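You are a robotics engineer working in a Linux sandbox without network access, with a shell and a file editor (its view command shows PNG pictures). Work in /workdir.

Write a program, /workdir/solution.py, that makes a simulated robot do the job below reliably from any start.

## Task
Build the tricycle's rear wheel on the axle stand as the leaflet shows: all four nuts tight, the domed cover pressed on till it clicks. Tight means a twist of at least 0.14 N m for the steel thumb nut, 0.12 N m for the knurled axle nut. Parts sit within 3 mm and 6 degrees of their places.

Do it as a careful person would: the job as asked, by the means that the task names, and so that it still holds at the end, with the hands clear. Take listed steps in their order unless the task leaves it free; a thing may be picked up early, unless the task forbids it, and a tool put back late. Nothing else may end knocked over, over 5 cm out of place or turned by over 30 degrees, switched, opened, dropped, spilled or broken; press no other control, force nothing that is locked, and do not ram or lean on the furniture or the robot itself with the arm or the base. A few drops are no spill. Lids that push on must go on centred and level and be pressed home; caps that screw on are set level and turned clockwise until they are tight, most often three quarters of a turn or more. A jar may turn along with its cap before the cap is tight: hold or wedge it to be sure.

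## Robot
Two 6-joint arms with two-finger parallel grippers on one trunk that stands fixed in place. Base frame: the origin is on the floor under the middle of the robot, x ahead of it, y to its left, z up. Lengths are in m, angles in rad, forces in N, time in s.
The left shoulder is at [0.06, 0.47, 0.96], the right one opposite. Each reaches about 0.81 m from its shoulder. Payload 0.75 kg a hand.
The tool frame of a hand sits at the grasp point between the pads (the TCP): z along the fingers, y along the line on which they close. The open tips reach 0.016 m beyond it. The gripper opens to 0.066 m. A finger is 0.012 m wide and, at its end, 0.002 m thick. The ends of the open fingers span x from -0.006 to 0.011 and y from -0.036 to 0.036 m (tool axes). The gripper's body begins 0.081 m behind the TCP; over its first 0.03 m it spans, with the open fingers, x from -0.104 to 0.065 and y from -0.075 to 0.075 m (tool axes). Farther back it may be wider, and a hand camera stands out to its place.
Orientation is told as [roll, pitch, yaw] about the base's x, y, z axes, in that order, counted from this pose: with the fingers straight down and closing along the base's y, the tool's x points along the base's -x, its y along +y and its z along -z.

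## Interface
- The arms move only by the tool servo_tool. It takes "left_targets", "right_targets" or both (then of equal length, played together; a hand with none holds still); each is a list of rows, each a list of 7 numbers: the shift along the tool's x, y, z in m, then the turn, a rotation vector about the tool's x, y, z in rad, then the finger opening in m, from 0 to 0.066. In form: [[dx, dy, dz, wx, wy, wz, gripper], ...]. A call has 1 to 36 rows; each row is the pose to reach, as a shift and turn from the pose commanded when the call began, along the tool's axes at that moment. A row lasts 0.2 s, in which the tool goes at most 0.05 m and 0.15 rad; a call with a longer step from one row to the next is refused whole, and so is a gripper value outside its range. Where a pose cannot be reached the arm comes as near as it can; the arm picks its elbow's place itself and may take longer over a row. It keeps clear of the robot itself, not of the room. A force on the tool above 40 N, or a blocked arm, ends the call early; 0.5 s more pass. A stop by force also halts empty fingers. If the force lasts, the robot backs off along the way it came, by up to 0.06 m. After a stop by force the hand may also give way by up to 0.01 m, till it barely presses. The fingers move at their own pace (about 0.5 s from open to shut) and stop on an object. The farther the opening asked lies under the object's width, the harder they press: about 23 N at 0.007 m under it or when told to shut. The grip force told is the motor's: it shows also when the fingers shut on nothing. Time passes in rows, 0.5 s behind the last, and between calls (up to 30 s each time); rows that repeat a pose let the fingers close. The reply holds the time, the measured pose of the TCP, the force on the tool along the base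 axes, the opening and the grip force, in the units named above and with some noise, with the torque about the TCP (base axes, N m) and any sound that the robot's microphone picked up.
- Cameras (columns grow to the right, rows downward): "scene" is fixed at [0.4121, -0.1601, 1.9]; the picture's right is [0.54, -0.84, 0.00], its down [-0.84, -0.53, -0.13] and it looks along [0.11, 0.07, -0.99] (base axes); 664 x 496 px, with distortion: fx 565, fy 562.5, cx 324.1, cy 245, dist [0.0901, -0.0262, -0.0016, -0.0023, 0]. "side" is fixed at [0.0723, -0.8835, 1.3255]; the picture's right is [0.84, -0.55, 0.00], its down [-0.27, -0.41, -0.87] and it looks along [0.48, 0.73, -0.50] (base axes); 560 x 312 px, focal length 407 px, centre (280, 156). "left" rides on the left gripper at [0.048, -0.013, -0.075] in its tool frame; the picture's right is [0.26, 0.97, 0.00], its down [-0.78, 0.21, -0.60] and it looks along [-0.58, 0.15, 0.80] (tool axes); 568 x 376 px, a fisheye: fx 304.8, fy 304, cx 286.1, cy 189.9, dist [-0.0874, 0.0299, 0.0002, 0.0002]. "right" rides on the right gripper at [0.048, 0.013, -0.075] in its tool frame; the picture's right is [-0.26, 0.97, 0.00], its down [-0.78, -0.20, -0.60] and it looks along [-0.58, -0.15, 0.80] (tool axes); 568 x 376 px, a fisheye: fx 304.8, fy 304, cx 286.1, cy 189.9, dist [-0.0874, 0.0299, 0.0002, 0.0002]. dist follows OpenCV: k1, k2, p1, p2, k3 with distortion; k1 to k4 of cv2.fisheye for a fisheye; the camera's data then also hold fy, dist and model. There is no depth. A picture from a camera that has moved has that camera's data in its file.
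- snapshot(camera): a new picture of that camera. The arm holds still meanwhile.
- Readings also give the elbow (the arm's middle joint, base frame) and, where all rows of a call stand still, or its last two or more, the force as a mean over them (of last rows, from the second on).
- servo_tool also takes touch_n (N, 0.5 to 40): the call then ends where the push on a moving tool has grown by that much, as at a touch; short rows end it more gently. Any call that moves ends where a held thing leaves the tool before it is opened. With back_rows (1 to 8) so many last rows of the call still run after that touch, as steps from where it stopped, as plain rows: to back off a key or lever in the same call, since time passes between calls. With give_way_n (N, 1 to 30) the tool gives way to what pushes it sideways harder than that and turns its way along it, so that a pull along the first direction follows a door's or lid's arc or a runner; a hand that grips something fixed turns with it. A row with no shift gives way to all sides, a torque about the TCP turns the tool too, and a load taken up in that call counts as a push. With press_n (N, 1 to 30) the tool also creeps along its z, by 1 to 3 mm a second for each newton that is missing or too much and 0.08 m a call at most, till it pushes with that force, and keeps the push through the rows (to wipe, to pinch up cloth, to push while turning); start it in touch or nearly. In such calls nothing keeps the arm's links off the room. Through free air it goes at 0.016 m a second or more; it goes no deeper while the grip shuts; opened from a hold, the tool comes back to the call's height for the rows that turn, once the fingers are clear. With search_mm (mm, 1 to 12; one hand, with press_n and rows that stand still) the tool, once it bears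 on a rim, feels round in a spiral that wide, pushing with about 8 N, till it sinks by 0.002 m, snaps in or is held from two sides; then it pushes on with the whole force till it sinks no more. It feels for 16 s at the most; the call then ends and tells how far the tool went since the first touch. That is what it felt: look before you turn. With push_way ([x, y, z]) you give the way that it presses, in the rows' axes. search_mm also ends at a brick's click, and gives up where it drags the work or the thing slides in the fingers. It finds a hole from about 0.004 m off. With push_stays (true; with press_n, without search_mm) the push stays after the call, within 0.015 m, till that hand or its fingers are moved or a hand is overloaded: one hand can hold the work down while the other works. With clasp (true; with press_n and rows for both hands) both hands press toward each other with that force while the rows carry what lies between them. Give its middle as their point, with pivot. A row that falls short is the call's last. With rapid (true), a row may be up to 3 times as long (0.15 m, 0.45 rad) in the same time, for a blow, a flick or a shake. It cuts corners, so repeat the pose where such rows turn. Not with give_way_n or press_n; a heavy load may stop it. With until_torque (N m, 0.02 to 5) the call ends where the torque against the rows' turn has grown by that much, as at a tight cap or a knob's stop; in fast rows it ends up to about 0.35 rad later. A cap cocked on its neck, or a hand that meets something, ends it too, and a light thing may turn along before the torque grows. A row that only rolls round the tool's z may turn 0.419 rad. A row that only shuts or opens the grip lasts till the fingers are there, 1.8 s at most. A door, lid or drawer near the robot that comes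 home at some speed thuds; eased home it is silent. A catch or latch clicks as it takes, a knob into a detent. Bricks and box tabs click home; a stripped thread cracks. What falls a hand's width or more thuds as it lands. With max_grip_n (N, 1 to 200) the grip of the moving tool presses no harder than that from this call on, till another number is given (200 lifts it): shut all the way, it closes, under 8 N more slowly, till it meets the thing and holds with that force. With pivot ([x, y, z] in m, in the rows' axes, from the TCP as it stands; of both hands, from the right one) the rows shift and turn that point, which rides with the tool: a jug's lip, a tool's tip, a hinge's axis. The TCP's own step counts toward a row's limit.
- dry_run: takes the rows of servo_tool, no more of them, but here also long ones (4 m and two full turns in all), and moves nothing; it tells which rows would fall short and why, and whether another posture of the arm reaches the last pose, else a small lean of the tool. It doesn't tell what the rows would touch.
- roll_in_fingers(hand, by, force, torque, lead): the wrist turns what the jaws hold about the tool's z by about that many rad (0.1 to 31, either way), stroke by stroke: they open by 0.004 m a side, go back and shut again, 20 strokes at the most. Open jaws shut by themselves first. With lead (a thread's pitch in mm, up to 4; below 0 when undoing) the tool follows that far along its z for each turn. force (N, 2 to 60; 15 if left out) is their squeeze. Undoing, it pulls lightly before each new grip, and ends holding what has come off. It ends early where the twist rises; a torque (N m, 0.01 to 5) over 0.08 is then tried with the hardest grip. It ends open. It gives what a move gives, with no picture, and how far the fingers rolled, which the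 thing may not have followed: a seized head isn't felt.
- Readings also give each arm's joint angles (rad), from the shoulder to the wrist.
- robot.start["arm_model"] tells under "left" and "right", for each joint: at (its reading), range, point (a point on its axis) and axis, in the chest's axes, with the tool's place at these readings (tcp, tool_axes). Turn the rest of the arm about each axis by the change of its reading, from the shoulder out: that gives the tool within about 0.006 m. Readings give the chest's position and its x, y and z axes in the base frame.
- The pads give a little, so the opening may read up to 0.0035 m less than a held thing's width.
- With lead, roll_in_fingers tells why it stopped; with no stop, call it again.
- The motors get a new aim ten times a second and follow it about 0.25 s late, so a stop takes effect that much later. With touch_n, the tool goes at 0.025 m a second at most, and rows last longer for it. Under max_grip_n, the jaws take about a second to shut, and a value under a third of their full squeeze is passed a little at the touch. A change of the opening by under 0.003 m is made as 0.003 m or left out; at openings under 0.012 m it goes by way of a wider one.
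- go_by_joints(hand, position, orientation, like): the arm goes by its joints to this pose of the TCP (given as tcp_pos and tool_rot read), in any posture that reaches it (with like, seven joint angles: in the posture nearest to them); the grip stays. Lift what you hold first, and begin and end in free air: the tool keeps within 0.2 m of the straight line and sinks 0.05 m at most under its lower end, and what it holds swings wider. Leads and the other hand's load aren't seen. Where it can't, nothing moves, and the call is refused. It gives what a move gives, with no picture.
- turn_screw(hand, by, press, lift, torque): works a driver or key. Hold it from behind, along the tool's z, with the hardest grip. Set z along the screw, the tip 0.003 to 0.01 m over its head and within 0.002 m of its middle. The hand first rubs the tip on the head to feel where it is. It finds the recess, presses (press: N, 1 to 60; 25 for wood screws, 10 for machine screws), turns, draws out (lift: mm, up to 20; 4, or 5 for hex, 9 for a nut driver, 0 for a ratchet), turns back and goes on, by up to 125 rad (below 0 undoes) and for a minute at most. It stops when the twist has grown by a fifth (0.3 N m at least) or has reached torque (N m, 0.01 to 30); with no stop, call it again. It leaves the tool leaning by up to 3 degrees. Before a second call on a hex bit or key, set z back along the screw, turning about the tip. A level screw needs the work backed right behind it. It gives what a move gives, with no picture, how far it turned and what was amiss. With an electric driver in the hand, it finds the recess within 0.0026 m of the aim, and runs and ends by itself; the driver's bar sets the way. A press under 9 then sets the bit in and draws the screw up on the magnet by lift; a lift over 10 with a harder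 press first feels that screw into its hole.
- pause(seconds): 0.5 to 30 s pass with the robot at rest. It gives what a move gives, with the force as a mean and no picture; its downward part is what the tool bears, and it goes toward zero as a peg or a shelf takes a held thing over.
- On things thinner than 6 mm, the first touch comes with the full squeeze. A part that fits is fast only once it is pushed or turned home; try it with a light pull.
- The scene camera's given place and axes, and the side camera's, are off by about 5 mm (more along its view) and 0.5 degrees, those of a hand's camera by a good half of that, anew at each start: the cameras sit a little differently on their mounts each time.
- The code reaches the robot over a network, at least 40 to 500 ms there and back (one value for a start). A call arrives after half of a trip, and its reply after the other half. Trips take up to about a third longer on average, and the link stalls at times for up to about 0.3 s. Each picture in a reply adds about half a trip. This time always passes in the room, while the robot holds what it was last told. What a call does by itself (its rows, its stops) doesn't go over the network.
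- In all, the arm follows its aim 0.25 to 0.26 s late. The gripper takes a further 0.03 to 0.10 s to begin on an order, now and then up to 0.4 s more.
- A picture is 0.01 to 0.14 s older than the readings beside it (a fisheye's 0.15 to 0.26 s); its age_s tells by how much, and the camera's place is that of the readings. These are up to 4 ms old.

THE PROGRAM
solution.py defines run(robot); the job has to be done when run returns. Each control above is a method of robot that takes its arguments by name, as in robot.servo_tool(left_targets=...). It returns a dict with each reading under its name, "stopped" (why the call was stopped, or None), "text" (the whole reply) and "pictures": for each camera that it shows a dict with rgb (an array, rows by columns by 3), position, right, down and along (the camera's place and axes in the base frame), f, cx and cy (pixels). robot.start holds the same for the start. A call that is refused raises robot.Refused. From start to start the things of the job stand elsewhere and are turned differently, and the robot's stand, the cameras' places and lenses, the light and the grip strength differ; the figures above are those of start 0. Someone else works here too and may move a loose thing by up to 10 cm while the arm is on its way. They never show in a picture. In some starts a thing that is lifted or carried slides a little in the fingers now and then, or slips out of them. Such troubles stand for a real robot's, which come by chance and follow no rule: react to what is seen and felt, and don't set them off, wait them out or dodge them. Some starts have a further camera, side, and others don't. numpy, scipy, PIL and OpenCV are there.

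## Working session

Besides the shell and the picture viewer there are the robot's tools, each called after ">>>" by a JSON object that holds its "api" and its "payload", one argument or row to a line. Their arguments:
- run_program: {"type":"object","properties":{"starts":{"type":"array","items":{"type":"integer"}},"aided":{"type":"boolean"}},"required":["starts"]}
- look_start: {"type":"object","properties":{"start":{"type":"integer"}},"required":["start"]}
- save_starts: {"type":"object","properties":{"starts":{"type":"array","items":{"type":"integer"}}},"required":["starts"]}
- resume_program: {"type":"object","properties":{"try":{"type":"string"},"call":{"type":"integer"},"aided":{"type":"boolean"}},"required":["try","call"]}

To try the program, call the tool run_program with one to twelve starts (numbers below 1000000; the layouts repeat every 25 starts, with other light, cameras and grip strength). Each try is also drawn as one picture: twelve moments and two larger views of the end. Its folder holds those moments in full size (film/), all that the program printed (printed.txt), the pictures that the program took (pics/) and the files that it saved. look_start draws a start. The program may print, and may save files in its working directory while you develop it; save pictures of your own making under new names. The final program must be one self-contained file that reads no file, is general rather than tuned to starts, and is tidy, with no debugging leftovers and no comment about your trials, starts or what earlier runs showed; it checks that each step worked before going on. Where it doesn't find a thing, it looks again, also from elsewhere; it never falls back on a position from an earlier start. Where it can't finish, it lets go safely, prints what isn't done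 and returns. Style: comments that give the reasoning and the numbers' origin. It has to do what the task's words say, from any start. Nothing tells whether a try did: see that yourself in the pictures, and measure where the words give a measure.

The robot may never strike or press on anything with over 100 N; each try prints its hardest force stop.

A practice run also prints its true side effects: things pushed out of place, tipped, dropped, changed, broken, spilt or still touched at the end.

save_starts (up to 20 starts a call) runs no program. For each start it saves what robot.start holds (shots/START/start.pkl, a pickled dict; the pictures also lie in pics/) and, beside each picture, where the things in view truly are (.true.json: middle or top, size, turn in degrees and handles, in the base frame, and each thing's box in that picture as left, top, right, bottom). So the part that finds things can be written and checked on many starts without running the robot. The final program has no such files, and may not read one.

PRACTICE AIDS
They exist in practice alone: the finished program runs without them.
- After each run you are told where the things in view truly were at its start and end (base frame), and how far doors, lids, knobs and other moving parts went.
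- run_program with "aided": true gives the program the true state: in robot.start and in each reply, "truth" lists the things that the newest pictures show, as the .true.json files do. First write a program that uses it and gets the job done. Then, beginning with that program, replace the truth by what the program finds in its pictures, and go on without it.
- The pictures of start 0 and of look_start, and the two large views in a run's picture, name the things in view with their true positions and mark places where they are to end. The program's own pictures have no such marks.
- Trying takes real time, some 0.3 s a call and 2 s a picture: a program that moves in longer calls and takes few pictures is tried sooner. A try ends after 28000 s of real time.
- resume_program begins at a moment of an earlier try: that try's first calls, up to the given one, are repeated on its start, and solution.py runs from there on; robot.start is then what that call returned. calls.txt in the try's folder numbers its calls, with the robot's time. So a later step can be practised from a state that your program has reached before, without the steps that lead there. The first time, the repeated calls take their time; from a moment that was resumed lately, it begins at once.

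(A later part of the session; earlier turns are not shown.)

View /workdir/tmp/p.png

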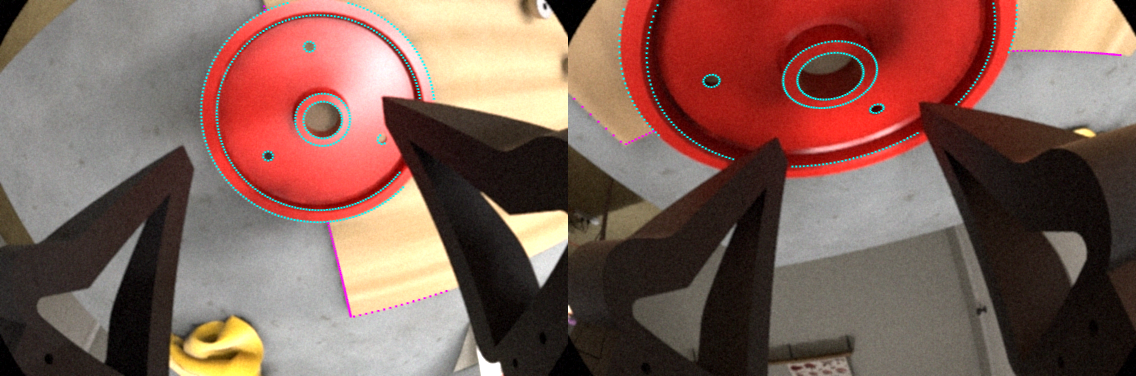

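```bash
cd /workdir; ls; wc -l src/*.py; cat src/g_handle.py
```

```text
build.sh
dev
exp
last.sh
old
pics
runs
shots
solution.py
src
start0
tmp
    74 src/a_math.py
   313 src/b_fit.py
    92 src/c_shapes.py
   323 src/d_arm.py
   165 src/e_find.py
   383 src/f_bench.py
   315 src/g_handle.py
   424 src/h_job.py
  2089 total


# -------------------------------------------------------- taking and passing parts

PINCH = np.array([3.5, 0, 11]) * MM     # in the tool frame: where the toed-in fingertips press
TIP_CORNERS = FINGER[0][:2]
# For each part, in mm: the width that the fingers meet, the best height to pinch it at, and the
# height of what lies under the fingertips there (on the board, on the part or on the wheel).
GRIPS = {kind: np.array(sizes) * MM for kind, sizes in {
    "collar": (21.4, 7, 0), "studded disc": (21.6, 26, 12), "tyre": (19.3, 14, 8),
    "drilled disc": (32.2, 10, 2.7), "thumb nut": (19.8, 15.5, 0), "bush": (26, 15, 10), "washer": (39.2, 3, 0),
    "axle nut": (21, 9, 2), "cover": (38, 10, 2.5)}.items()}
TYRE_WALL = 76.3 * MM       # radius of the middle of the tyre's wall
PLAY = 14 * MM              # the fingers come down this much wider than the part
SPARE = 10 * MM             # and let go of it by this much, where there is less room
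CROSSING = 107 * MM         # height over the board at which a part clears the axle
HOVER = 32 * MM             # height over a grasp from which the hand looks and comes down
SPINS = np.arange(0, 360, 10) * DEG
SLANTS = np.arange(0, 51, 5) * DEG      # far from the shoulder, the fingers have to lean outwards


def grasp(kind, spin, slant, side=1):
    """A part as it sits in the hand, taken with the fingers at `slant` to its axis.

    The tyre is too wide for the hand and is taken by its wall, on the hand's left or right `side`.
    """
    _, height, ledge = GRIPS[kind]
    R = leaning(spin, slant)
    p = -R @ PINCH + (side * TYRE_WALL * R[:, 1] if kind == "tyre" else 0)
    p[2] += max(height, ledge + 0.8 * MM - ((TIP_CORNERS - PINCH) @ R[2]).min())
    return Body(kind, -p @ R, R.T)


def hand_for(held, p, R):
    """The hand's pose that puts what it holds at the pose p, R."""
    R = R @ held.R.T
    return p - R @ held.p, R


def pinched(held):
    """The point on a held part's axis that lies between the fingertips, in the tool frame."""
    return held.p + held.axis * GRIPS[held.kind][1]


def lowest_point(body):
    """Height of the lowest point of a part, however it is turned."""
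    _, _, _, outer, z0, z1 = body.shape.tubes.T
    return body.p[2] + (np.minimum(z0 * body.axis[2], z1 * body.axis[2]) - outer * np.sin(body.tilt)).min()


def lowest_tip(p, R, opening):
    return p[2] + (TIP_CORNERS @ R[2]).min() - abs(R[2, 1]) * opening / 2


class Handler(Bench):
    """Finds parts, picks them up, and passes or turns them until the right hand holds them well."""

    def __init__(self, robot):
        super().__init__(robot)
        # For the part whose turn it is: how many mishaps there were, and the hand's axes in each failed grasp.
        self.setbacks, self.failed = 0, []

    def ease(self, arm, p, R, opening, but=None, rise=HOVER, stretch=False):
        """Up to 1: how well a hand reaches a pose from above and has room there; 0 or less: not at all."""
        reach = (min(arm.slack(p, R, stretch), arm.slack(p + UP * rise, R, stretch)) - 0.015) / 0.3
        if reach <= 0:
            return 0.0
        room = (self.clearance(arm, p, R, opening, but) - 1 * MM) / (4.5 * MM)
        return min(reach, room, 1) * (0.6 + 0.2 * np.cos(arm.solve(p, R)[[3, 5]]).sum())

    def best_seat(self, held, seats):
        """Of the seats (poses in the wheel's frame), the easiest for this hold: (ease, seat)."""
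        def ease(seat):
            part = seat.borne_by(self.wheel.p + UP * 2 * MM, self.wheel.R)      # it may slide the last 2 mm
            return self.ease(self.right, *hand_for(held, part.p, part.R), GRIPS[held.kind][0] + SPARE,
                             rise=CROSSING - seat.p[2])

        return max(((ease(seat), seat) for seat in seats), key=lambda way: way[0])

    def grasps(self, arm, part, slants, stretch=False):
        """The grasps that this arm can take on a part where it lies: (ease, slant, the part in the hand)."""
        opening = GRIPS[part.kind][0] + PLAY
        for slant, spin, side in itertools.product(slants, SPINS, (1, -1) if part.kind == "tyre" else (1,)):
            held = grasp(part.kind, spin, slant, side)
            p, R = hand_for(held, part.p, part.R)
            if R[2, 2] > -0.53 or abs(R[2, 1]) > 0.3:       # from above, and closing about level
                continue
            floor = max(self.floor(p + R @ (PINCH + ACROSS * s * opening / 2)) for s in (1, -1))
            short = max(floor + 0.5 * MM - lowest_tip(p, R, opening), 0)
            if short < 3 * MM:
                held.p = held.p - UP * short @ R
                ease = self.ease(arm, p + UP * short, R, opening, part, stretch=stretch)
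                if ease > 0:
                    failures = sum(norm(rotvec(R @ other.T)) < 20 * DEG for other in self.failed)
                    yield ease * (1 - 2 * abs(R[2, 1])) * (1 - short / (6 * MM)) * 0.5 ** failures, slant, held

    def locate(self, kind):
        """The part of this kind, freshly seen from close by; if it was moved, it is sought again."""
        for attempt in range(6):
            parts = [body for body in self.loose if body.kind == kind]
            if not parts:
                self.survey()
                continue
            part = max(parts, key=lambda body: (self.screened(body.middle), body.merit))
            for distance in (0.12 + RADIUS[kind], 0.25):
                view = self.look_at(self.nearer_arm(part.p), part.middle, distance, attempt + self.setbacks)
                self.loose = [body for body in self.loose if body is not part]
                if view is None:
                    continue
                found = self.recognise(view, part.middle, SMALL if kind in SMALL else (kind,))
                if not found:
                    self.spot_big(view)
                    self.spot_small(view)
                    if sum(body.kind == kind for body in self.loose) >= len(parts):     # it lies elsewhere now
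                        break
                    found = self.recognise(view, part.middle, (kind,), least=0.33)
                if found:
                    if found.kind in EITHER_WAY_UP and found.axis @ part.axis < -0.7:   # its top end stays the same
                        found.p, found.R = found.p + found.axis * HEIGHT[found.kind], found.R * (1, -1, -1)
                    self.note(found)
                    if found.kind == kind and found in self.loose:
                        found.views = [view]
                        return found
        raise Trouble(f"the {kind} is nowhere to be seen")

    def check_grip(self, arm, kind):
        if arm.width < GRIPS[kind][0] - 6 * MM:
            raise Mishap(f"the {kind} is not between the fingers")

    def close_on(self, arm, kind):
        arm.grip(0)
        self.check_grip(arm, kind)

    def let_go(self, arm, kind, rise=HOVER):
        """Take the strain off the arm first, or it would spring and drag things as the fingers open."""
        arm.push(0)
        arm.held = None
        arm.grip(GRIPS[kind][0] + SPARE)
        arm.rise(rise, rest=2)

    def pick(self, arm, part, held, giver=None):
        """Take a part with this grasp, from where it lies or from the other hand."""
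        p, R = hand_for(held, part.p, part.R)
        if not giver:
            self.rest(self.other(arm))
        self.failed.append(R)       # until it has worked
        arm.opening = GRIPS[part.kind][0] + PLAY
        self.cross_to(arm, p + UP * HOVER, R)
        view, trials = self.look(arm), [part.copy(), part.copy()]
        others = self.standing() if giver else self.things(part)
        shifted_to_edges(view, view.edges(), trials[1], 9 * MM, 1 * MM, others)
        for trial, reach in zip(trials, (6, 4)):
            self.refine(trial, [view], part.resting, others, (reach, 4, 3, 2, 1.5))
        seen = max(trials, key=evidence)
        if seen.match < 0.38 or norm(seen.middle - part.middle) > 12 * MM:
            raise Mishap(f"the {part.kind} is not where it was seen")
        if norm(seen.middle - part.middle) < 3 * MM:    # two views fix its height better than one
            self.refine(seen, [view] + part.views, False, others, (2, 1.5), steady=part.resting)
        p = p + seen.middle - part.middle
        arm.settle(p + UP * 12 * MM, R, np.array([1.2, 1.2, 3]) * MM, 4, 0.012)
        arm.settle(p, R, np.array([1, 1, 0.7]) * MM, 6, 0.005)
        self.close_on(arm, part.kind)
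        arm.held = held = seen.within(*arm.pose())
        if part.kind != "tyre":     # the fingers centre it
            held.p = held.p - ACROSS * pinched(held)[1]
        if giver:
            self.let_go(giver, part.kind, 0.05)
            self.rest(giver)
        else:
            self.loose = [body for body in self.loose if body is not part]
            arm.rise(HOVER, rest=2)
        self.check_hold(arm)
        self.failed.pop()

    def check_hold(self, arm):
        """Look, and measure how the part sits in the hand, where it may have slid or swung."""
        view, held = self.look(arm), arm.held
        self.check_grip(arm, held.kind)
        p, R = arm.hand_in(view)
        x, z = np.mgrid[-7:7.1:0.7, -7:7.1:1.0].reshape(2, -1) * MM
        shifts, guesses = np.c_[x, 0 * x, z] @ R.T, []
        rolls = np.arange(-3, 4) * 0.025 if held.kind == "tyre" else [0]    # it hangs out to one side
        for pivot, roll in itertools.product((0, -0.1, 0.1, -0.2, 0.2), rolls):
            trial = held.within(PINCH, np.eye(3)).borne_by(p + R @ PINCH, R @ turn(np.array([roll, pivot, 0])))
            local, _, normal, _ = visible_edges(view, trial, self.standing(), 5)
            if len(local):
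                uv = view.project(trial.p + local @ trial.R.T + shifts[:, None])
                score = edge_agreement(view, view.edges(), uv, normal) - 5 * np.hypot(x, z) - 0.2 * abs(pivot)
                guesses.append((score.max(), trial.p + shifts[score.argmax()], trial.R))
        guesses.sort(key=lambda guess: -guess[0])
        trials = [expect(held.borne_by(p, R), 1.5 * MM, 0.1, 0.03) for _ in range(len(rolls) + 2)]
        for body, guess in zip(trials[1:], guesses):
            _, body.p, body.R = guess
        for body in trials:
            fit([view], [body], (3, 2, 1.5), self.standing())
        # Bright metal mirrors all sorts of edges, so a new pose has to fit better than the old one.
        body = max(trials, key=lambda body: body.match + 0.03 * (body is trials[0]))
        if body.match > 0.4:
            arm.held = body.within(p, R)
        return body

    def screened(self, X):
        """Whether the finished wheel would stand between the hands and these places."""
        return np.linalg.norm(X - self.axle - (0.06, 0, 0), axis=-1) < 0.135

    def free_spots(self, arm, kind):
        """Places on the board, and their merit: nothing lies near, and this hand and the right one reach them."""
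        x, y = np.mgrid[-0.12:0.121:0.02, -0.36:0.361:0.02].reshape(2, -1)
        X = self.board.p + np.c_[x, y, 0 * x] @ self.board.R.T
        room = np.min([body.shape.distance((X + UP * 0.008 - body.p) @ body.R) for body in self.standing()]
                      + [np.linalg.norm(X - place, axis=1) - 0.015 for place in self.doubtful()], 0) - RADIUS[kind]
        own, far = (np.linalg.norm((X - hand.shoulder)[:, :2], axis=1) for hand in (arm, self.right))
        # Up to 0.5 m from its shoulder a hand can lean any way; at 0.62 m it still has some choice.
        reach = np.abs(far - (0.5 if arm is self.right else 0.62)) / 0.2 + np.maximum(own - 0.62, 0) / 0.1
        return X, np.minimum(room / 0.045, 1) - reach - 3 * self.screened(X) - 9 * (room < 0.012) - 9 * (far > 0.7)

    def way_down(self, arm, held):
        """The best way to put a held part on a free spot: merit, and the hand's pose.

        Within 30 degrees of upright, a part rights itself. One that the hand can't turn so far is laid
        on its side, in such a way that leaning fingers can take it from its top.
        """
        spots, merit = self.free_spots(arm, held.kind)
        upright, best = -rotvec(swing(FINGERS_DOWN @ held.axis, UP))[1], (-np.inf, None, None)
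        leans = np.clip(wrap(upright + np.array([0, 8, -8, 90, -90]) * DEG), -31 * DEG, 50 * DEG)
        for lean, i, azimuth in itertools.product(dict.fromkeys(leans), np.argsort(-merit)[:10], SPINS[::2]):
            R = leaning(azimuth, lean)
            body = Body(held.kind, R @ held.p, R @ held.R)
            worth = merit[i] - (2 * body.tilt if body.tilt < 30 * DEG else 1.5 + abs(body.tilt - 90 * DEG))
            if worth + 1 > best[0]:
                if body.tilt >= 30 * DEG:
                    from_top = leaning(azimuth_of(-body.axis), 45 * DEG)
                    worth -= 2 * (self.right.slack(spots[i] + UP * 0.02, from_top) < 0.1)
                p = spots[i] - body.middle * (1, 1, 0) - UP * min(lowest_point(body), lowest_tip(np.zeros(3), R, 0))
                ease = self.ease(arm, p, R, GRIPS[held.kind][0] + PLAY)
                if ease > 0 and worth + ease > best[0]:
                    best = (worth + ease, p, R)
        return best

    def set_down(self, arm):
        merit, p, R = self.way_down(arm, arm.held)
        if merit < -5:
            raise Trouble(f"there is no place to put the {arm.held.kind} down")
        self.cross_to(arm, p + UP * 20 * MM, R)
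        self.check_hold(arm)
        body = arm.held.borne_by(p, R)
        p = p + UP * (self.board.p[2] - min(lowest_point(body), lowest_tip(p, R, 0)))
        arm.move(p + UP * 5 * MM, R, 0.008, rest=2)
        arm.move(p - UP * 1 * MM, R, 0.004, rest=2, free=False)
        if arm.pose()[0][2] > p[2] + 4 * MM:
            self.strange.append(body.middle)
            raise Mishap(f"something is in the way of the {body.kind}")
        self.loose += self.held(arm)
        self.let_go(arm, body.kind)

    def hand_over(self, seats):
        """The tyre is too big for any free spot, so it goes from the left hand to the right in the air."""
        left, right = self.arms
        centre, apart = np.array([0.47, 0, self.board.p[2] + 0.13]), 38 * DEG
        self.rest(right)
        for _ in range(2):      # the second time with its sag in the fingers known
            self.cross_to(left, *hand_for(left.held, centre, turn(UP * (-apart - bearing(left.held.R.T)))))
            self.check_hold(left)
        tyre, = self.held(left)
        ways = [grasp("tyre", apart - azimuth_of(tyre.R[:, 0]), slant, -1) for slant in SLANTS[4:]]
        held = max(ways, key=lambda held: min(self.ease(right, *hand_for(held, tyre.p, tyre.R), 0),
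                                              self.best_seat(held, seats)[0]))
        self.pick(right, tyre, held, left)

    def choose_grasp(self, part, seats):
        """The arm and its grasp: one that also serves on a seat, else one to stand the part better."""
        seat_ease, ways = {}, []
        for ease, slant, held in self.grasps(self.right, part, SLANTS):
            # Only the drilled disc's spin in the hand matters on the seat, and the tyre's side.
            key = (slant, held.p[1] > 0.03, bearing(held.R.T) if part.kind == "drilled disc" else 0)
            if key not in seat_ease:
                seat_ease[key] = self.best_seat(held, seats)[0]
            if seat_ease[key] > 0:
                ways.append((min(ease, seat_ease[key]) + 0.2 * ease - 0.3 * slant, self.right, held))
        for stretch in (False, True):
            ways = ways or list(self.first_grasps(part, stretch))
        if not ways:
            raise Mishap(f"neither hand can get at the {part.kind}")
        return max(ways, key=lambda way: way[0])[1:]

    def first_grasps(self, part, stretch):
        """Grasps on a part that is out of the right hand's easy reach, or lies askew: (merit, arm, hold)."""
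        for arm in self.arms:
            best, slants = {}, np.arange(-170, 181, 10) * DEG
            if stretch:     # so far out, few slants serve
                slants = np.arange(-180, 180, 2.5) * DEG
            for ease, slant, held in self.grasps(arm, part, slants, stretch):
                if part.kind == "tyre" and arm is self.left and held.p[1] < 0 and slant > 15 * DEG:
                    yield 9 + ease - abs(slant - 30 * DEG), arm, held       # this way it can be handed over
                best[slant] = max(best.get(slant, (0, None)), (ease, held), key=lambda way: way[0])
            for ease, held in best.values():
                yield ease * (1 + 3 * stretch) + self.way_down(arm, held)[0], arm, held

    def take(self, kind, seats):
        """Get a part into the right hand, held so that it can go on one of the seats; gives that seat."""
        for _ in range(10):
            if self.left.held and kind == "tyre" and self.left.held.p[1] < 0:
                self.hand_over(seats)
            elif self.left.held:
                self.set_down(self.left)
            elif self.right.held:
                ease, seat = self.best_seat(self.right.held, seats)
                if ease > 0:
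                    return seat
                self.set_down(self.right)
            else:
                part = self.locate(kind)
                arm, held = self.choose_grasp(part, seats)
                self.pick(arm, part, held)
        raise Trouble(f"no grasp on the {kind} serves to put it on")
```

```bash
cd /workdir; cat src/f_bench.py
```

```text
# ------------------------------------------------------------- what lies where

WORK_AREA = (0.23, 0.57)    # half sizes, about the board's middle, of where parts are sought


class Bench:
    """The robot's picture of the work place, and the looking that keeps it true."""

    def __init__(self, robot):
        self.robot = robot
        self.left, self.right = self.arms = [Arm(robot, side) for side in ("left", "right")]
        self.board = self.pegs = None
        self.overseer = None    # the fixed camera that found the board: its name, place and axes
        self.stand = None       # with all that is built round the axle
        self.wheel = None       # what is built off the axle and can spin about it: studs, holes, thumb nuts
        self.loose, self.built = [], []     # the loose parts; the kinds of the built ones
        self.strange = []       # places where something showed that could not be made out

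    @property
    def axle(self):
        return self.stand.p

    def other(self, arm):
        return self.left if arm is self.right else self.right

    def on_board(self, p):
        """How far (m) inside the board's edge a place is, and the way out over the nearest edge."""
        local = (p - self.board.p) @ self.board.R
        inside = BOARD_HALF - np.abs(local[:2])
        i = inside.argmin()
        return inside[i], self.board.R[:, i] * np.sign(local[i])

    def floor(self, p):
        """The height of what lies under a point: the wheel's dish, the stand's foot, the board or the table."""
        x, y, z = np.abs((p - self.axle) @ self.stand.R) / MM
        if "drilled disc" in self.built and np.hypot(x, y) < 63 and z > 53:
            return self.board.p[2] + 53 * MM
        if x < 50 and y < 65 and z > 14.6:
            return self.board.p[2] + 14.6 * MM
        return self.board.p[2] - (BOARD_THICKNESS if self.on_board(p)[0] < 0 else 0)

    def headroom(self, X, margin):
        """Least height of these points over the table, or over the board taken `margin` wider."""
        local = (X - self.board.p) @ self.board.R
        return (local[:, 2] + BOARD_THICKNESS * (np.abs(local[:, :2]) > BOARD_HALF + margin).any(1)).min()

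    def held(self, arm):
        return [arm.held.borne_by(*arm.pose())] if arm.held else []

    def standing(self):
        return [self.stand, self.pegs] + [self.wheel] * ("studded disc" in self.built) + self.loose

    def things(self, but=None):
        return [body for body in self.standing() if body is not but] + self.held(self.left) + self.held(self.right)

    # Room for the hand.

    def clearance(self, arm, p, R, opening, but=None):
        """Least distance from the hand at this pose to the table, the things on it and the robot's base."""
        X = p + hand_points(opening) @ R.T
        ahead, _, up = ((X - self.board.p) @ self.board.R).T
        gap = min(self.headroom(X, 3 * MM) + 6 * MM,    # fingertips may come close; their height is planned apart
                  (0.197 + 0.5 * up - ahead).min(),     # the leaflet leans back from 4 cm behind the board
                  arm.base_gap(p, R) - 4 * MM)
        for body in self.standing():
            if body is not but and norm(body.p - p) < 0.3:
                gap = min(gap, body.shape.distance((X - body.p) @ body.R).min())
        return gap

    def rest(self, arm):
        """Up and back beside the trunk, clear of the other arm's work and the scene camera's view."""
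        p = np.array([0.24, 0.33 * np.sign(arm.shoulder[1]), 0.98])
        if norm(arm.pose()[0] - p) > 0.04:
            self.cross_to(arm, p, leaning(0.5 * azimuth_of(p - arm.shoulder), 0), rest=0)

    def cross_to(self, arm, p, R, rest=2):
        """Go to a pose over everything that stands in the way."""
        here, axes = arm.pose()
        for lift in np.arange(0, 0.2, 0.015):
            level = min(here[2], p[2]) + lift
            over = [np.r_[point[:2], max(point[2], level)] for point in (here, p)]
            start, end = arm.solve(over[0], axes), arm.solve(over[1], R)
            if all(self.clear_way(arm, *arm.pose(q)) for q in arm.arc(start, end, 0.01)[1:-2]):
                break
        up, down = over[0][2] - here[2], over[1][2] - p[2]
        path = arm.line(over[0], axes, min(up / 2.5, 0.03)) if up > 1 * MM else []
        path += arm.arc(start, end)
        # The way down ends gently, or the arm would still be sinking when a picture is taken.
        path += arm.line(p, R, min(down / 2.5, 0.025), (over[1], R)) if down > 1 * MM else []
        arm.follow(path, rest)

    def clear_way(self, arm, p, R):
        """Whether a hand in passing, and what it holds, keeps a safe distance from everything."""
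        if self.stand is None:
            return p[2] > 0.9
        if arm.held:
            kind, axes = arm.held.kind, R @ arm.held.R
            angle = np.arange(24) * np.pi / 12
            ring = RADIUS[kind] * np.c_[np.cos(angle), np.sin(angle), 0 * angle]
            X = p + R @ arm.held.p + np.vstack([ring * s for s in (0, 0.25, 0.5, 0.75, 1)]) @ axes.T
            if X[:, 2].min() < self.board.p[2] + 0.012 or any(
                    body.shape.distance((X - body.p) @ body.R).min() < 0.013
                    for body in self.standing()):
                return False
        openings = (arm.width, max(arm.width, arm.opening))     # the fingers may open on the way
        return p[2] > self.board.p[2] + 0.035 and all(self.clearance(arm, p, R, width) > 0.018 for width in openings)

    # Looking.

    def picture(self, camera):
        return self.robot.snapshot(camera=camera)["pictures"][camera]

    def look(self, arm, *hiders):
        """A picture from the hand, its pose fitted to the board, the stand and the wheel so far."""
        view = arm.snapshot()
        self.place(arm, view, hiders)
        return view

    def place(self, arm, view, hiders=()):
        """Fit the view to the landmarks; if they lie on its edges, the arm learns from that."""
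        cov, hiders, trials = arm.error_cov, list(hiders) + self.held(self.left) + self.held(self.right), []
        # The stand is loose on the board, and a hand at work on it may shift it.
        near = norm((arm.pose(view.q)[0] - self.axle)[:2]) < 0.12
        for lost in (0, 0.3):       # the second time as if the arm's errors had changed by that share
            arm.error_cov = cov + np.diag(np.r_[lost * ERROR_SIZES[:12], np.zeros(6)]) ** 2
            view.assumed = arm.expect_view(view), arm.error_cov
            starts = [copy.copy(view)]
            if np.trace(view.cov[3:, 3:]) > (0.25 * DEG) ** 2:  # enough to take one edge for its neighbour
                starts.append(copy.copy(view))
                align_by_wood(starts[-1], self.board, self.standing() + hiders)
            best = max((self.fitted(start, hiders, near) for start in starts), key=evidence)
            trials.append((evidence(best, lost / 10), best))
            if near and any(mark.seen > 20 and mark.match < 0.6 for mark in (best.stand, best.wheel)):
                # The search slides the stand on the board; a wrong height needs tries of its own.
                for start, up in [(view, 0), (best, 0)] + [(view, 5 * MM), (view, -5 * MM)] * (lost > 0):
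                    trial = copy.copy(view)
                    trial.p, trial.R = start.p + UP * up, start.R
                    trials.append((evidence(self.fitted(trial, hiders, near, True), lost / 10 + 0.01), trial))
            best = max(trials, key=lambda trial: trial[0])[1]
            if best.match > 0.5:
                break
        self.stand.match, self.stand.seen = best.stand.match, best.stand.seen
        # A soft picture shows about 0.4 of the outlines; a wrong pose lays under 0.3 on edges.
        if best.seen > 40 and best.match > 0.33:
            view.__dict__.update(best.__dict__, placed=True)
            prior, arm.error_cov = view.assumed
            arm.learn(view, prior)
            self.set_stand(view.stand.p, azimuth_of(view.stand.R[:, 0]), azimuth_of(view.wheel.R[:, 0]))
        else:
            arm.error_cov = cov
            arm.expect_view(view)
            view.prior, view.match, view.seen = None, 0, 0

    def fitted(self, view, hiders, touched, search=False):
        """One try at placing a view, along with the stand and the wheel, which spins at a touch."""
        stand, wheel = view.stand, view.wheel = self.stand.copy(), self.wheel.copy()
        if search:
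            shifted_to_edges(view, view.edges(), stand, 10 * MM, 1 * MM, hiders)
            wheel.p = stand.p
        play = 0.7 * MM if touched else 0.15 * MM
        marks = [self.board, self.pegs, expect(stand, (play, play, 0.05 * MM), 0.0005, play / 0.15)]
        if "studded disc" in self.built:
            if norm(view.p - self.axle) < 0.3:
                spun_to_edges(view, wheel, [stand] + hiders, np.arange(-1, 1.01, 0.025 if search else 0.125)
                              * (60 if search else 12) * DEG)
            marks.append(expect(wheel, (0.7 * MM, 0.7 * MM, 0.3 * MM), 0.004, 0.02))
        # Loose parts tie the pictures together where little else shows, but only loosely.
        near = [body for body in self.loose if norm(body.p - view.p) < 0.3 and body.resting]
        marks += [expect(body.copy(), (1 * MM, 1 * MM, 0.3 * MM), 0.003, 0.02) for body in near]
        fit([view], marks, (4, 3, 2, 1.5), [body for body in self.loose if body not in near] + hiders)
        return view

    def set_stand(self, place, yaw, spin):
        self.stand.p = self.wheel.p = np.r_[place[:2], self.board.p[2]]
        self.stand.R, self.wheel.R = turn(UP * yaw), turn(UP * spin)

    def look_at(self, arm, point, distance, attempt=0):
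        """Look at a point from `distance` or a little more, as steeply as the arm can; each attempt from a new side."""
        leans, turns = (-0.15, 0.05, 0.25, 0.45, 0.65), np.roll((0, 0.3, -0.3, 0.6, -0.6), -attempt)
        # Just short of the fingertips, the picture is free on both sides.
        sight = unit(np.array([-0.42, 0.0, 0.9]))
        outward = azimuth_of(point - arm.shoulder)
        for far, lean, off in itertools.product((distance, distance + 0.03, distance + 0.06), leans, turns):
            R = leaning(0.7 * outward + off, lean)
            p = point - R @ (arm.mount()[0] + far * sight)
            if arm.slack(p, R) > 0.04 and self.clearance(arm, p, R, WIDE_OPEN) > 0.025:
                self.rest(self.other(arm))
                arm.opening = WIDE_OPEN
                self.cross_to(arm, p, R)
                return self.look(arm)
        return None

    def recognise(self, view, place, kinds, least=0.45):
        """The part of one of these kinds that best explains the edges near a place, or None.

        `least`: the share of its outline that has to lie on edges, in every direction.
        """
        others = [body for body in self.things() if body not in self.loose or norm((body.middle - place)[:2]) > 0.02]
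        # A lying part is tried at headings so close that its ends move 4 px from one to the next.
        guesses, step = [], np.clip(4 * norm(place - view.p) / view.focal[0] / (10 * MM), 10 * DEG, 30 * DEG)
        for kind in kinds:
            for body, resting in self.guesses(kind, place, step):
                odds = 1 if body.tilt < 0.01 else 0.85 if body.tilt < 3 else 0.75    # most parts stand upright
                merit = shifted_to_edges(view, view.edges(), body, 12 * MM, 1.5 * MM, others)
                guesses.append((merit * odds, odds, resting, body))
        best, tried = None, []
        for merit, odds, resting, body in sorted(guesses, key=lambda guess: -guess[0]):
            if merit <= 0 or len(tried) == 8 or any(
                    kind == body.kind and axis @ body.axis > 0.95 and norm(middle - body.middle) < 3 * MM
                    for kind, axis, middle in tried):
                continue
            tried.append((body.kind, body.axis, body.middle))
            self.refine(body, [view], resting, others, (4, 3, 2, 1.5))
            if body.kind.endswith("disc"):
                spun_to_edges(view, body, others, np.arange(-60, 60, 1.5) * DEG)
                self.refine(body, [view], resting, others, (2, 1.5))
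            body.merit = (body.all_round - least + 0.1) * body.seen * odds
            outline = body.p + body.shape.outline(UP, 2 * MM)[0] @ body.R.T
            sunk = not resting and self.headroom(outline, -2 * MM) < -2.5 * MM
            if (body.seen > 15 and body.all_round > least and not sunk and colour_fits(view, body)
                    and (best is None or body.merit > best.merit)):
                best = body
        return best

    def guesses(self, kind, place, step):
        """The ways in which a part may lie at a place, each with whether it stands flat."""
        inside, outward = self.on_board(place)
        top, radius, half = self.board.p[2], RADIUS[kind], HEIGHT[kind] / 2
        floors = [z for z, there in ((top, inside > -0.012), (top - BOARD_THICKNESS, inside < 0.012 - radius)) if there]
        floors += [self.floor(place)] * int(self.floor(place) > top)
        poses = [(floor + half, UP, True) for floor in floors]
        if kind == "washer":
            poses.append((top + PEG_SHOULDER + half, UP, True))
        if kind in ("thumb nut", "bush"):
            poses += [(floor + half, -UP, True) for floor in floors]
        if kind in SMALL and radius < 0.015:
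            full = np.pi if kind in EITHER_WAY_UP else 2 * np.pi
            # Of two like ends, the top is the one that fell outwards, off the board.
            ways = azimuth_of(outward) + np.arange(-full / 2, full / 2, step)
            poses += [(floor + radius, heading(way), False) for floor in floors for way in ways]
        if -radius - 0.012 < inside < 0.014:    # over half off the board, resting on its edge
            for tilt in (np.arcsin(min(BOARD_THICKNESS / (share * radius), 0.7)) for share in (1, 1.7)):
                poses.append((top - BOARD_THICKNESS + radius * np.sin(tilt) + half * np.cos(tilt),
                              UP * np.cos(tilt) + outward * np.sin(tilt), False))
        for z, axis, resting in poses:
            yield Body(kind, np.r_[place[:2], z] - axis * half, swing(UP, axis)), resting

    def refine(self, body, views, resting, others, reaches=(3, 2, 1.5), steady=False):
        """Fit a loose part; one that stands flat keeps its height and stays level."""
        spin = 0.1 if body.kind.endswith("disc") else 0.01
        if resting or steady:
            expect(body, (0.01, 0.01, 0.4 * MM if resting else 1 * MM), 0.005, spin)
        else:
            expect(body, (0.01, 0.01, 2 * MM), 0.2)
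        fit(views, [body], reaches, others)
        body.resting = resting

    def note(self, body):
        """Enter a part that was seen, unless a clearer sighting speaks against it."""
        rivals = [old for old in self.loose if norm(old.middle - body.middle) < 0.018]
        left = COUNT.get(body.kind, 1) - self.built.count(body.kind)
        alike = sorted((old for old in self.loose if old.kind == body.kind and old not in rivals),
                       key=lambda old: -old.merit)
        rivals += alike[max(left - 1, 0):]
        if left and all(body.merit > old.merit for old in rivals):
            self.loose = [old for old in self.loose if old not in rivals] + [body]
            self.strange += [old.middle for old in rivals]
        else:
            self.strange.append(body.middle)

    def doubtful(self):
        """The places where something showed that no known part accounts for."""
        self.strange = [place for i, place in enumerate(self.strange)
                        if all(norm((place - other)[:2]) > 0.02 for other in self.strange[:i])
                        and all(norm((place - body.middle)[:2]) > RADIUS[body.kind] + 0.008 for body in self.loose)]
        return self.strange

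    def missing(self):
        """The kinds of which a part is not accounted for."""
        known = self.built + [body.kind for body in self.loose + self.held(self.left) + self.held(self.right)]
        return [kind for kind in BIG + SMALL if known.count(kind) < COUNT.get(kind, 1)]

    def nearer_arm(self, place):
        return self.right if norm((place - self.right.shoulder)[:2]) < 0.72 else self.left

    def spot_small(self, view):
        """Note all small parts that a hand's picture shows."""
        plane = Body("board", self.board.p + UP * 0.01, self.board.R)
        for score, place in blobs(view, plane, WORK_AREA):
            around = place + np.array([(0, 0, 0), (1, 0, 0), (-1, 0, 0), (0, 1, 0), (0, -1, 0)]) * 6 * MM
            if not any(body.shape.blocks((around - body.p) @ body.R, (view.p - body.p) @ body.R).sum() > 3
                       for body in self.things() if body.kind not in SMALL):
                body = self.recognise(view, place, SMALL)
                if body:
                    self.note(body)
                elif score > 0.17:
                    self.strange.append(place)

    def spot_fallen(self, view):
        """Note a missing small part that lies on the stand's foot or in the wheel's dish."""
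        kinds = [kind for kind in self.missing() if kind in SMALL]
        for radius, count in ((30 * MM, 9), (50 * MM, 15)):     # places about 2 cm apart
            for angle in np.arange(count) * 2 * np.pi / count:
                place = self.axle + radius * heading(angle) + UP * 0.1
                body = self.recognise(view, np.r_[place[:2], self.floor(place) + 0.01], kinds)
                if body and body.seen > 50 and self.floor(body.middle) > self.board.p[2] and all(
                        mark.shape.distance((body.middle[None] - mark.p) @ mark.R)[0] > 2 * MM
                        for mark in self.standing() if mark not in self.loose):     # and is not a built one
                    self.note(body)

    def spot_big(self, view, kinds=BIG):
        plane = Body("board", self.board.p + UP * 0.012, self.board.R)
        for group in (("tyre",), ("studded disc", "drilled disc")):
            for _, place in colour_places(view, group[0], plane, WORK_AREA) if set(group) & set(kinds) else ():
                body = norm((place - self.axle)[:2]) > 0.1 and self.recognise(view, place, group)
                if body:
                    self.note(body)

    def survey(self):
        """Look over the whole board with both hands, and from other places while parts are missing."""
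        self.strange = []
        for attempt, (x, shift) in enumerate(((-0.09, 0), (-0.03, 0.08), (-0.12, -0.08))):
            for arm, stations in ((self.right, (0.03, -0.15, -0.33)), (self.left, (0.16, 0.34))):
                views = [self.look_at(arm, self.board.p + self.board.R @ (x, shift + y, 0), 0.3) for y in stations]
                for view in filter(None, views):
                    self.place(arm, view)   # again, with what the later pictures have taught
                    if view.placed:
                        self.spot_big(view)
                        self.spot_small(view)
            for place in sorted(self.doubtful(), key=lambda place: -self.on_board(place)[0])[:4]:
                view = self.missing() and self.look_at(self.nearer_arm(place), place, 0.15)
                if view and view.placed:
                    self.spot_small(view)
            view = self.missing() and self.look_at(self.right, self.axle + UP * 0.05, 0.19, 2 * attempt)
            if view and view.placed:
                self.spot_fallen(view)
            if not self.missing():
                return

    def find_board(self, camera):
        """Fit the board and the stand to a fixed camera's picture; they then define the bench's frame."""
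        picture = self.picture(camera)
        view = View(picture, colour_cast(picture))
        reach = Body("board", (0.55, 0, 0.75))     # the area before the robot, at the height of a table
        _, place, yaw = max(((*best, yaw) for yaw in np.arange(-30, 31, 3) * DEG
                             for best in colour_places(view, "board", reach, (0.55, 0.9), yaw)[:1]),
                            key=lambda found: found[0], default=(0, None, 0))
        if place is None:
            return False
        fixture = Body("fixture", place, turn(UP * yaw))
        shifted_to_edges(view, view.edges(), fixture, 0.03, 0.003)
        fit([view], [expect(fixture, (0.02, 0.02, 0.005), 0.002, 0.05)], (8, 5, 3, 2, 1.5))
        # The board is level, which the camera's given pose misses by a little.
        fixture.R = turn(UP * azimuth_of(fixture.R[:, 0]))
        fit([expect(view, 0.008, 0.7 * DEG)], [expect(fixture, (0.01, 0.01, 1e-5), 1e-4, 0.05)], (3, 2, 1.5))
        if fixture.all_round < 0.4:
            return False
        self.board, self.pegs, self.stand, self.wheel = (
            Body(kind, place).borne_by(fixture.p, fixture.R)
            for kind, place in (("board", np.zeros(3)), ("pegs", PEG), ("stand", AXLE), ("wheel", AXLE)))
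        self.overseer = camera, view.p, view.R
        self.spot_big(view)
        return True

    def find_stand(self):
        """Seek the stand with the fixed camera, as far round as someone may have moved it."""
        for arm in self.arms:
            self.rest(arm)
        picture = self.picture(self.overseer[0])
        view = View(picture, colour_cast(picture))
        _, view.p, view.R = self.overseer
        trials = []
        for turned, reach in [(0, 0)] + [(turned * DEG, 0.11) for turned in (0, -8, 8, -16, 16)]:
            stand = self.stand.copy()
            stand.R = turn(UP * turned) @ stand.R
            shifted_to_edges(view, view.edges(), stand, reach, 2 * MM)
            fit([view], [expect(stand, (3 * MM, 3 * MM, 0.1 * MM), 0.001, 0.05)], (3, 2, 1.5))
            trials.append((stand.all_round - reach - 0.2 * abs(turned), turned, stand))     # less change is likelier
        _, turned, stand = max(trials, key=lambda trial: trial[0])
        if stand.all_round > 0.3 and norm(stand.p - self.axle) > 9 * MM:    # up to there, the hands see it better
            self.set_stand(stand.p, azimuth_of(stand.R[:, 0]), azimuth_of(self.wheel.R[:, 0]) + turned)
```

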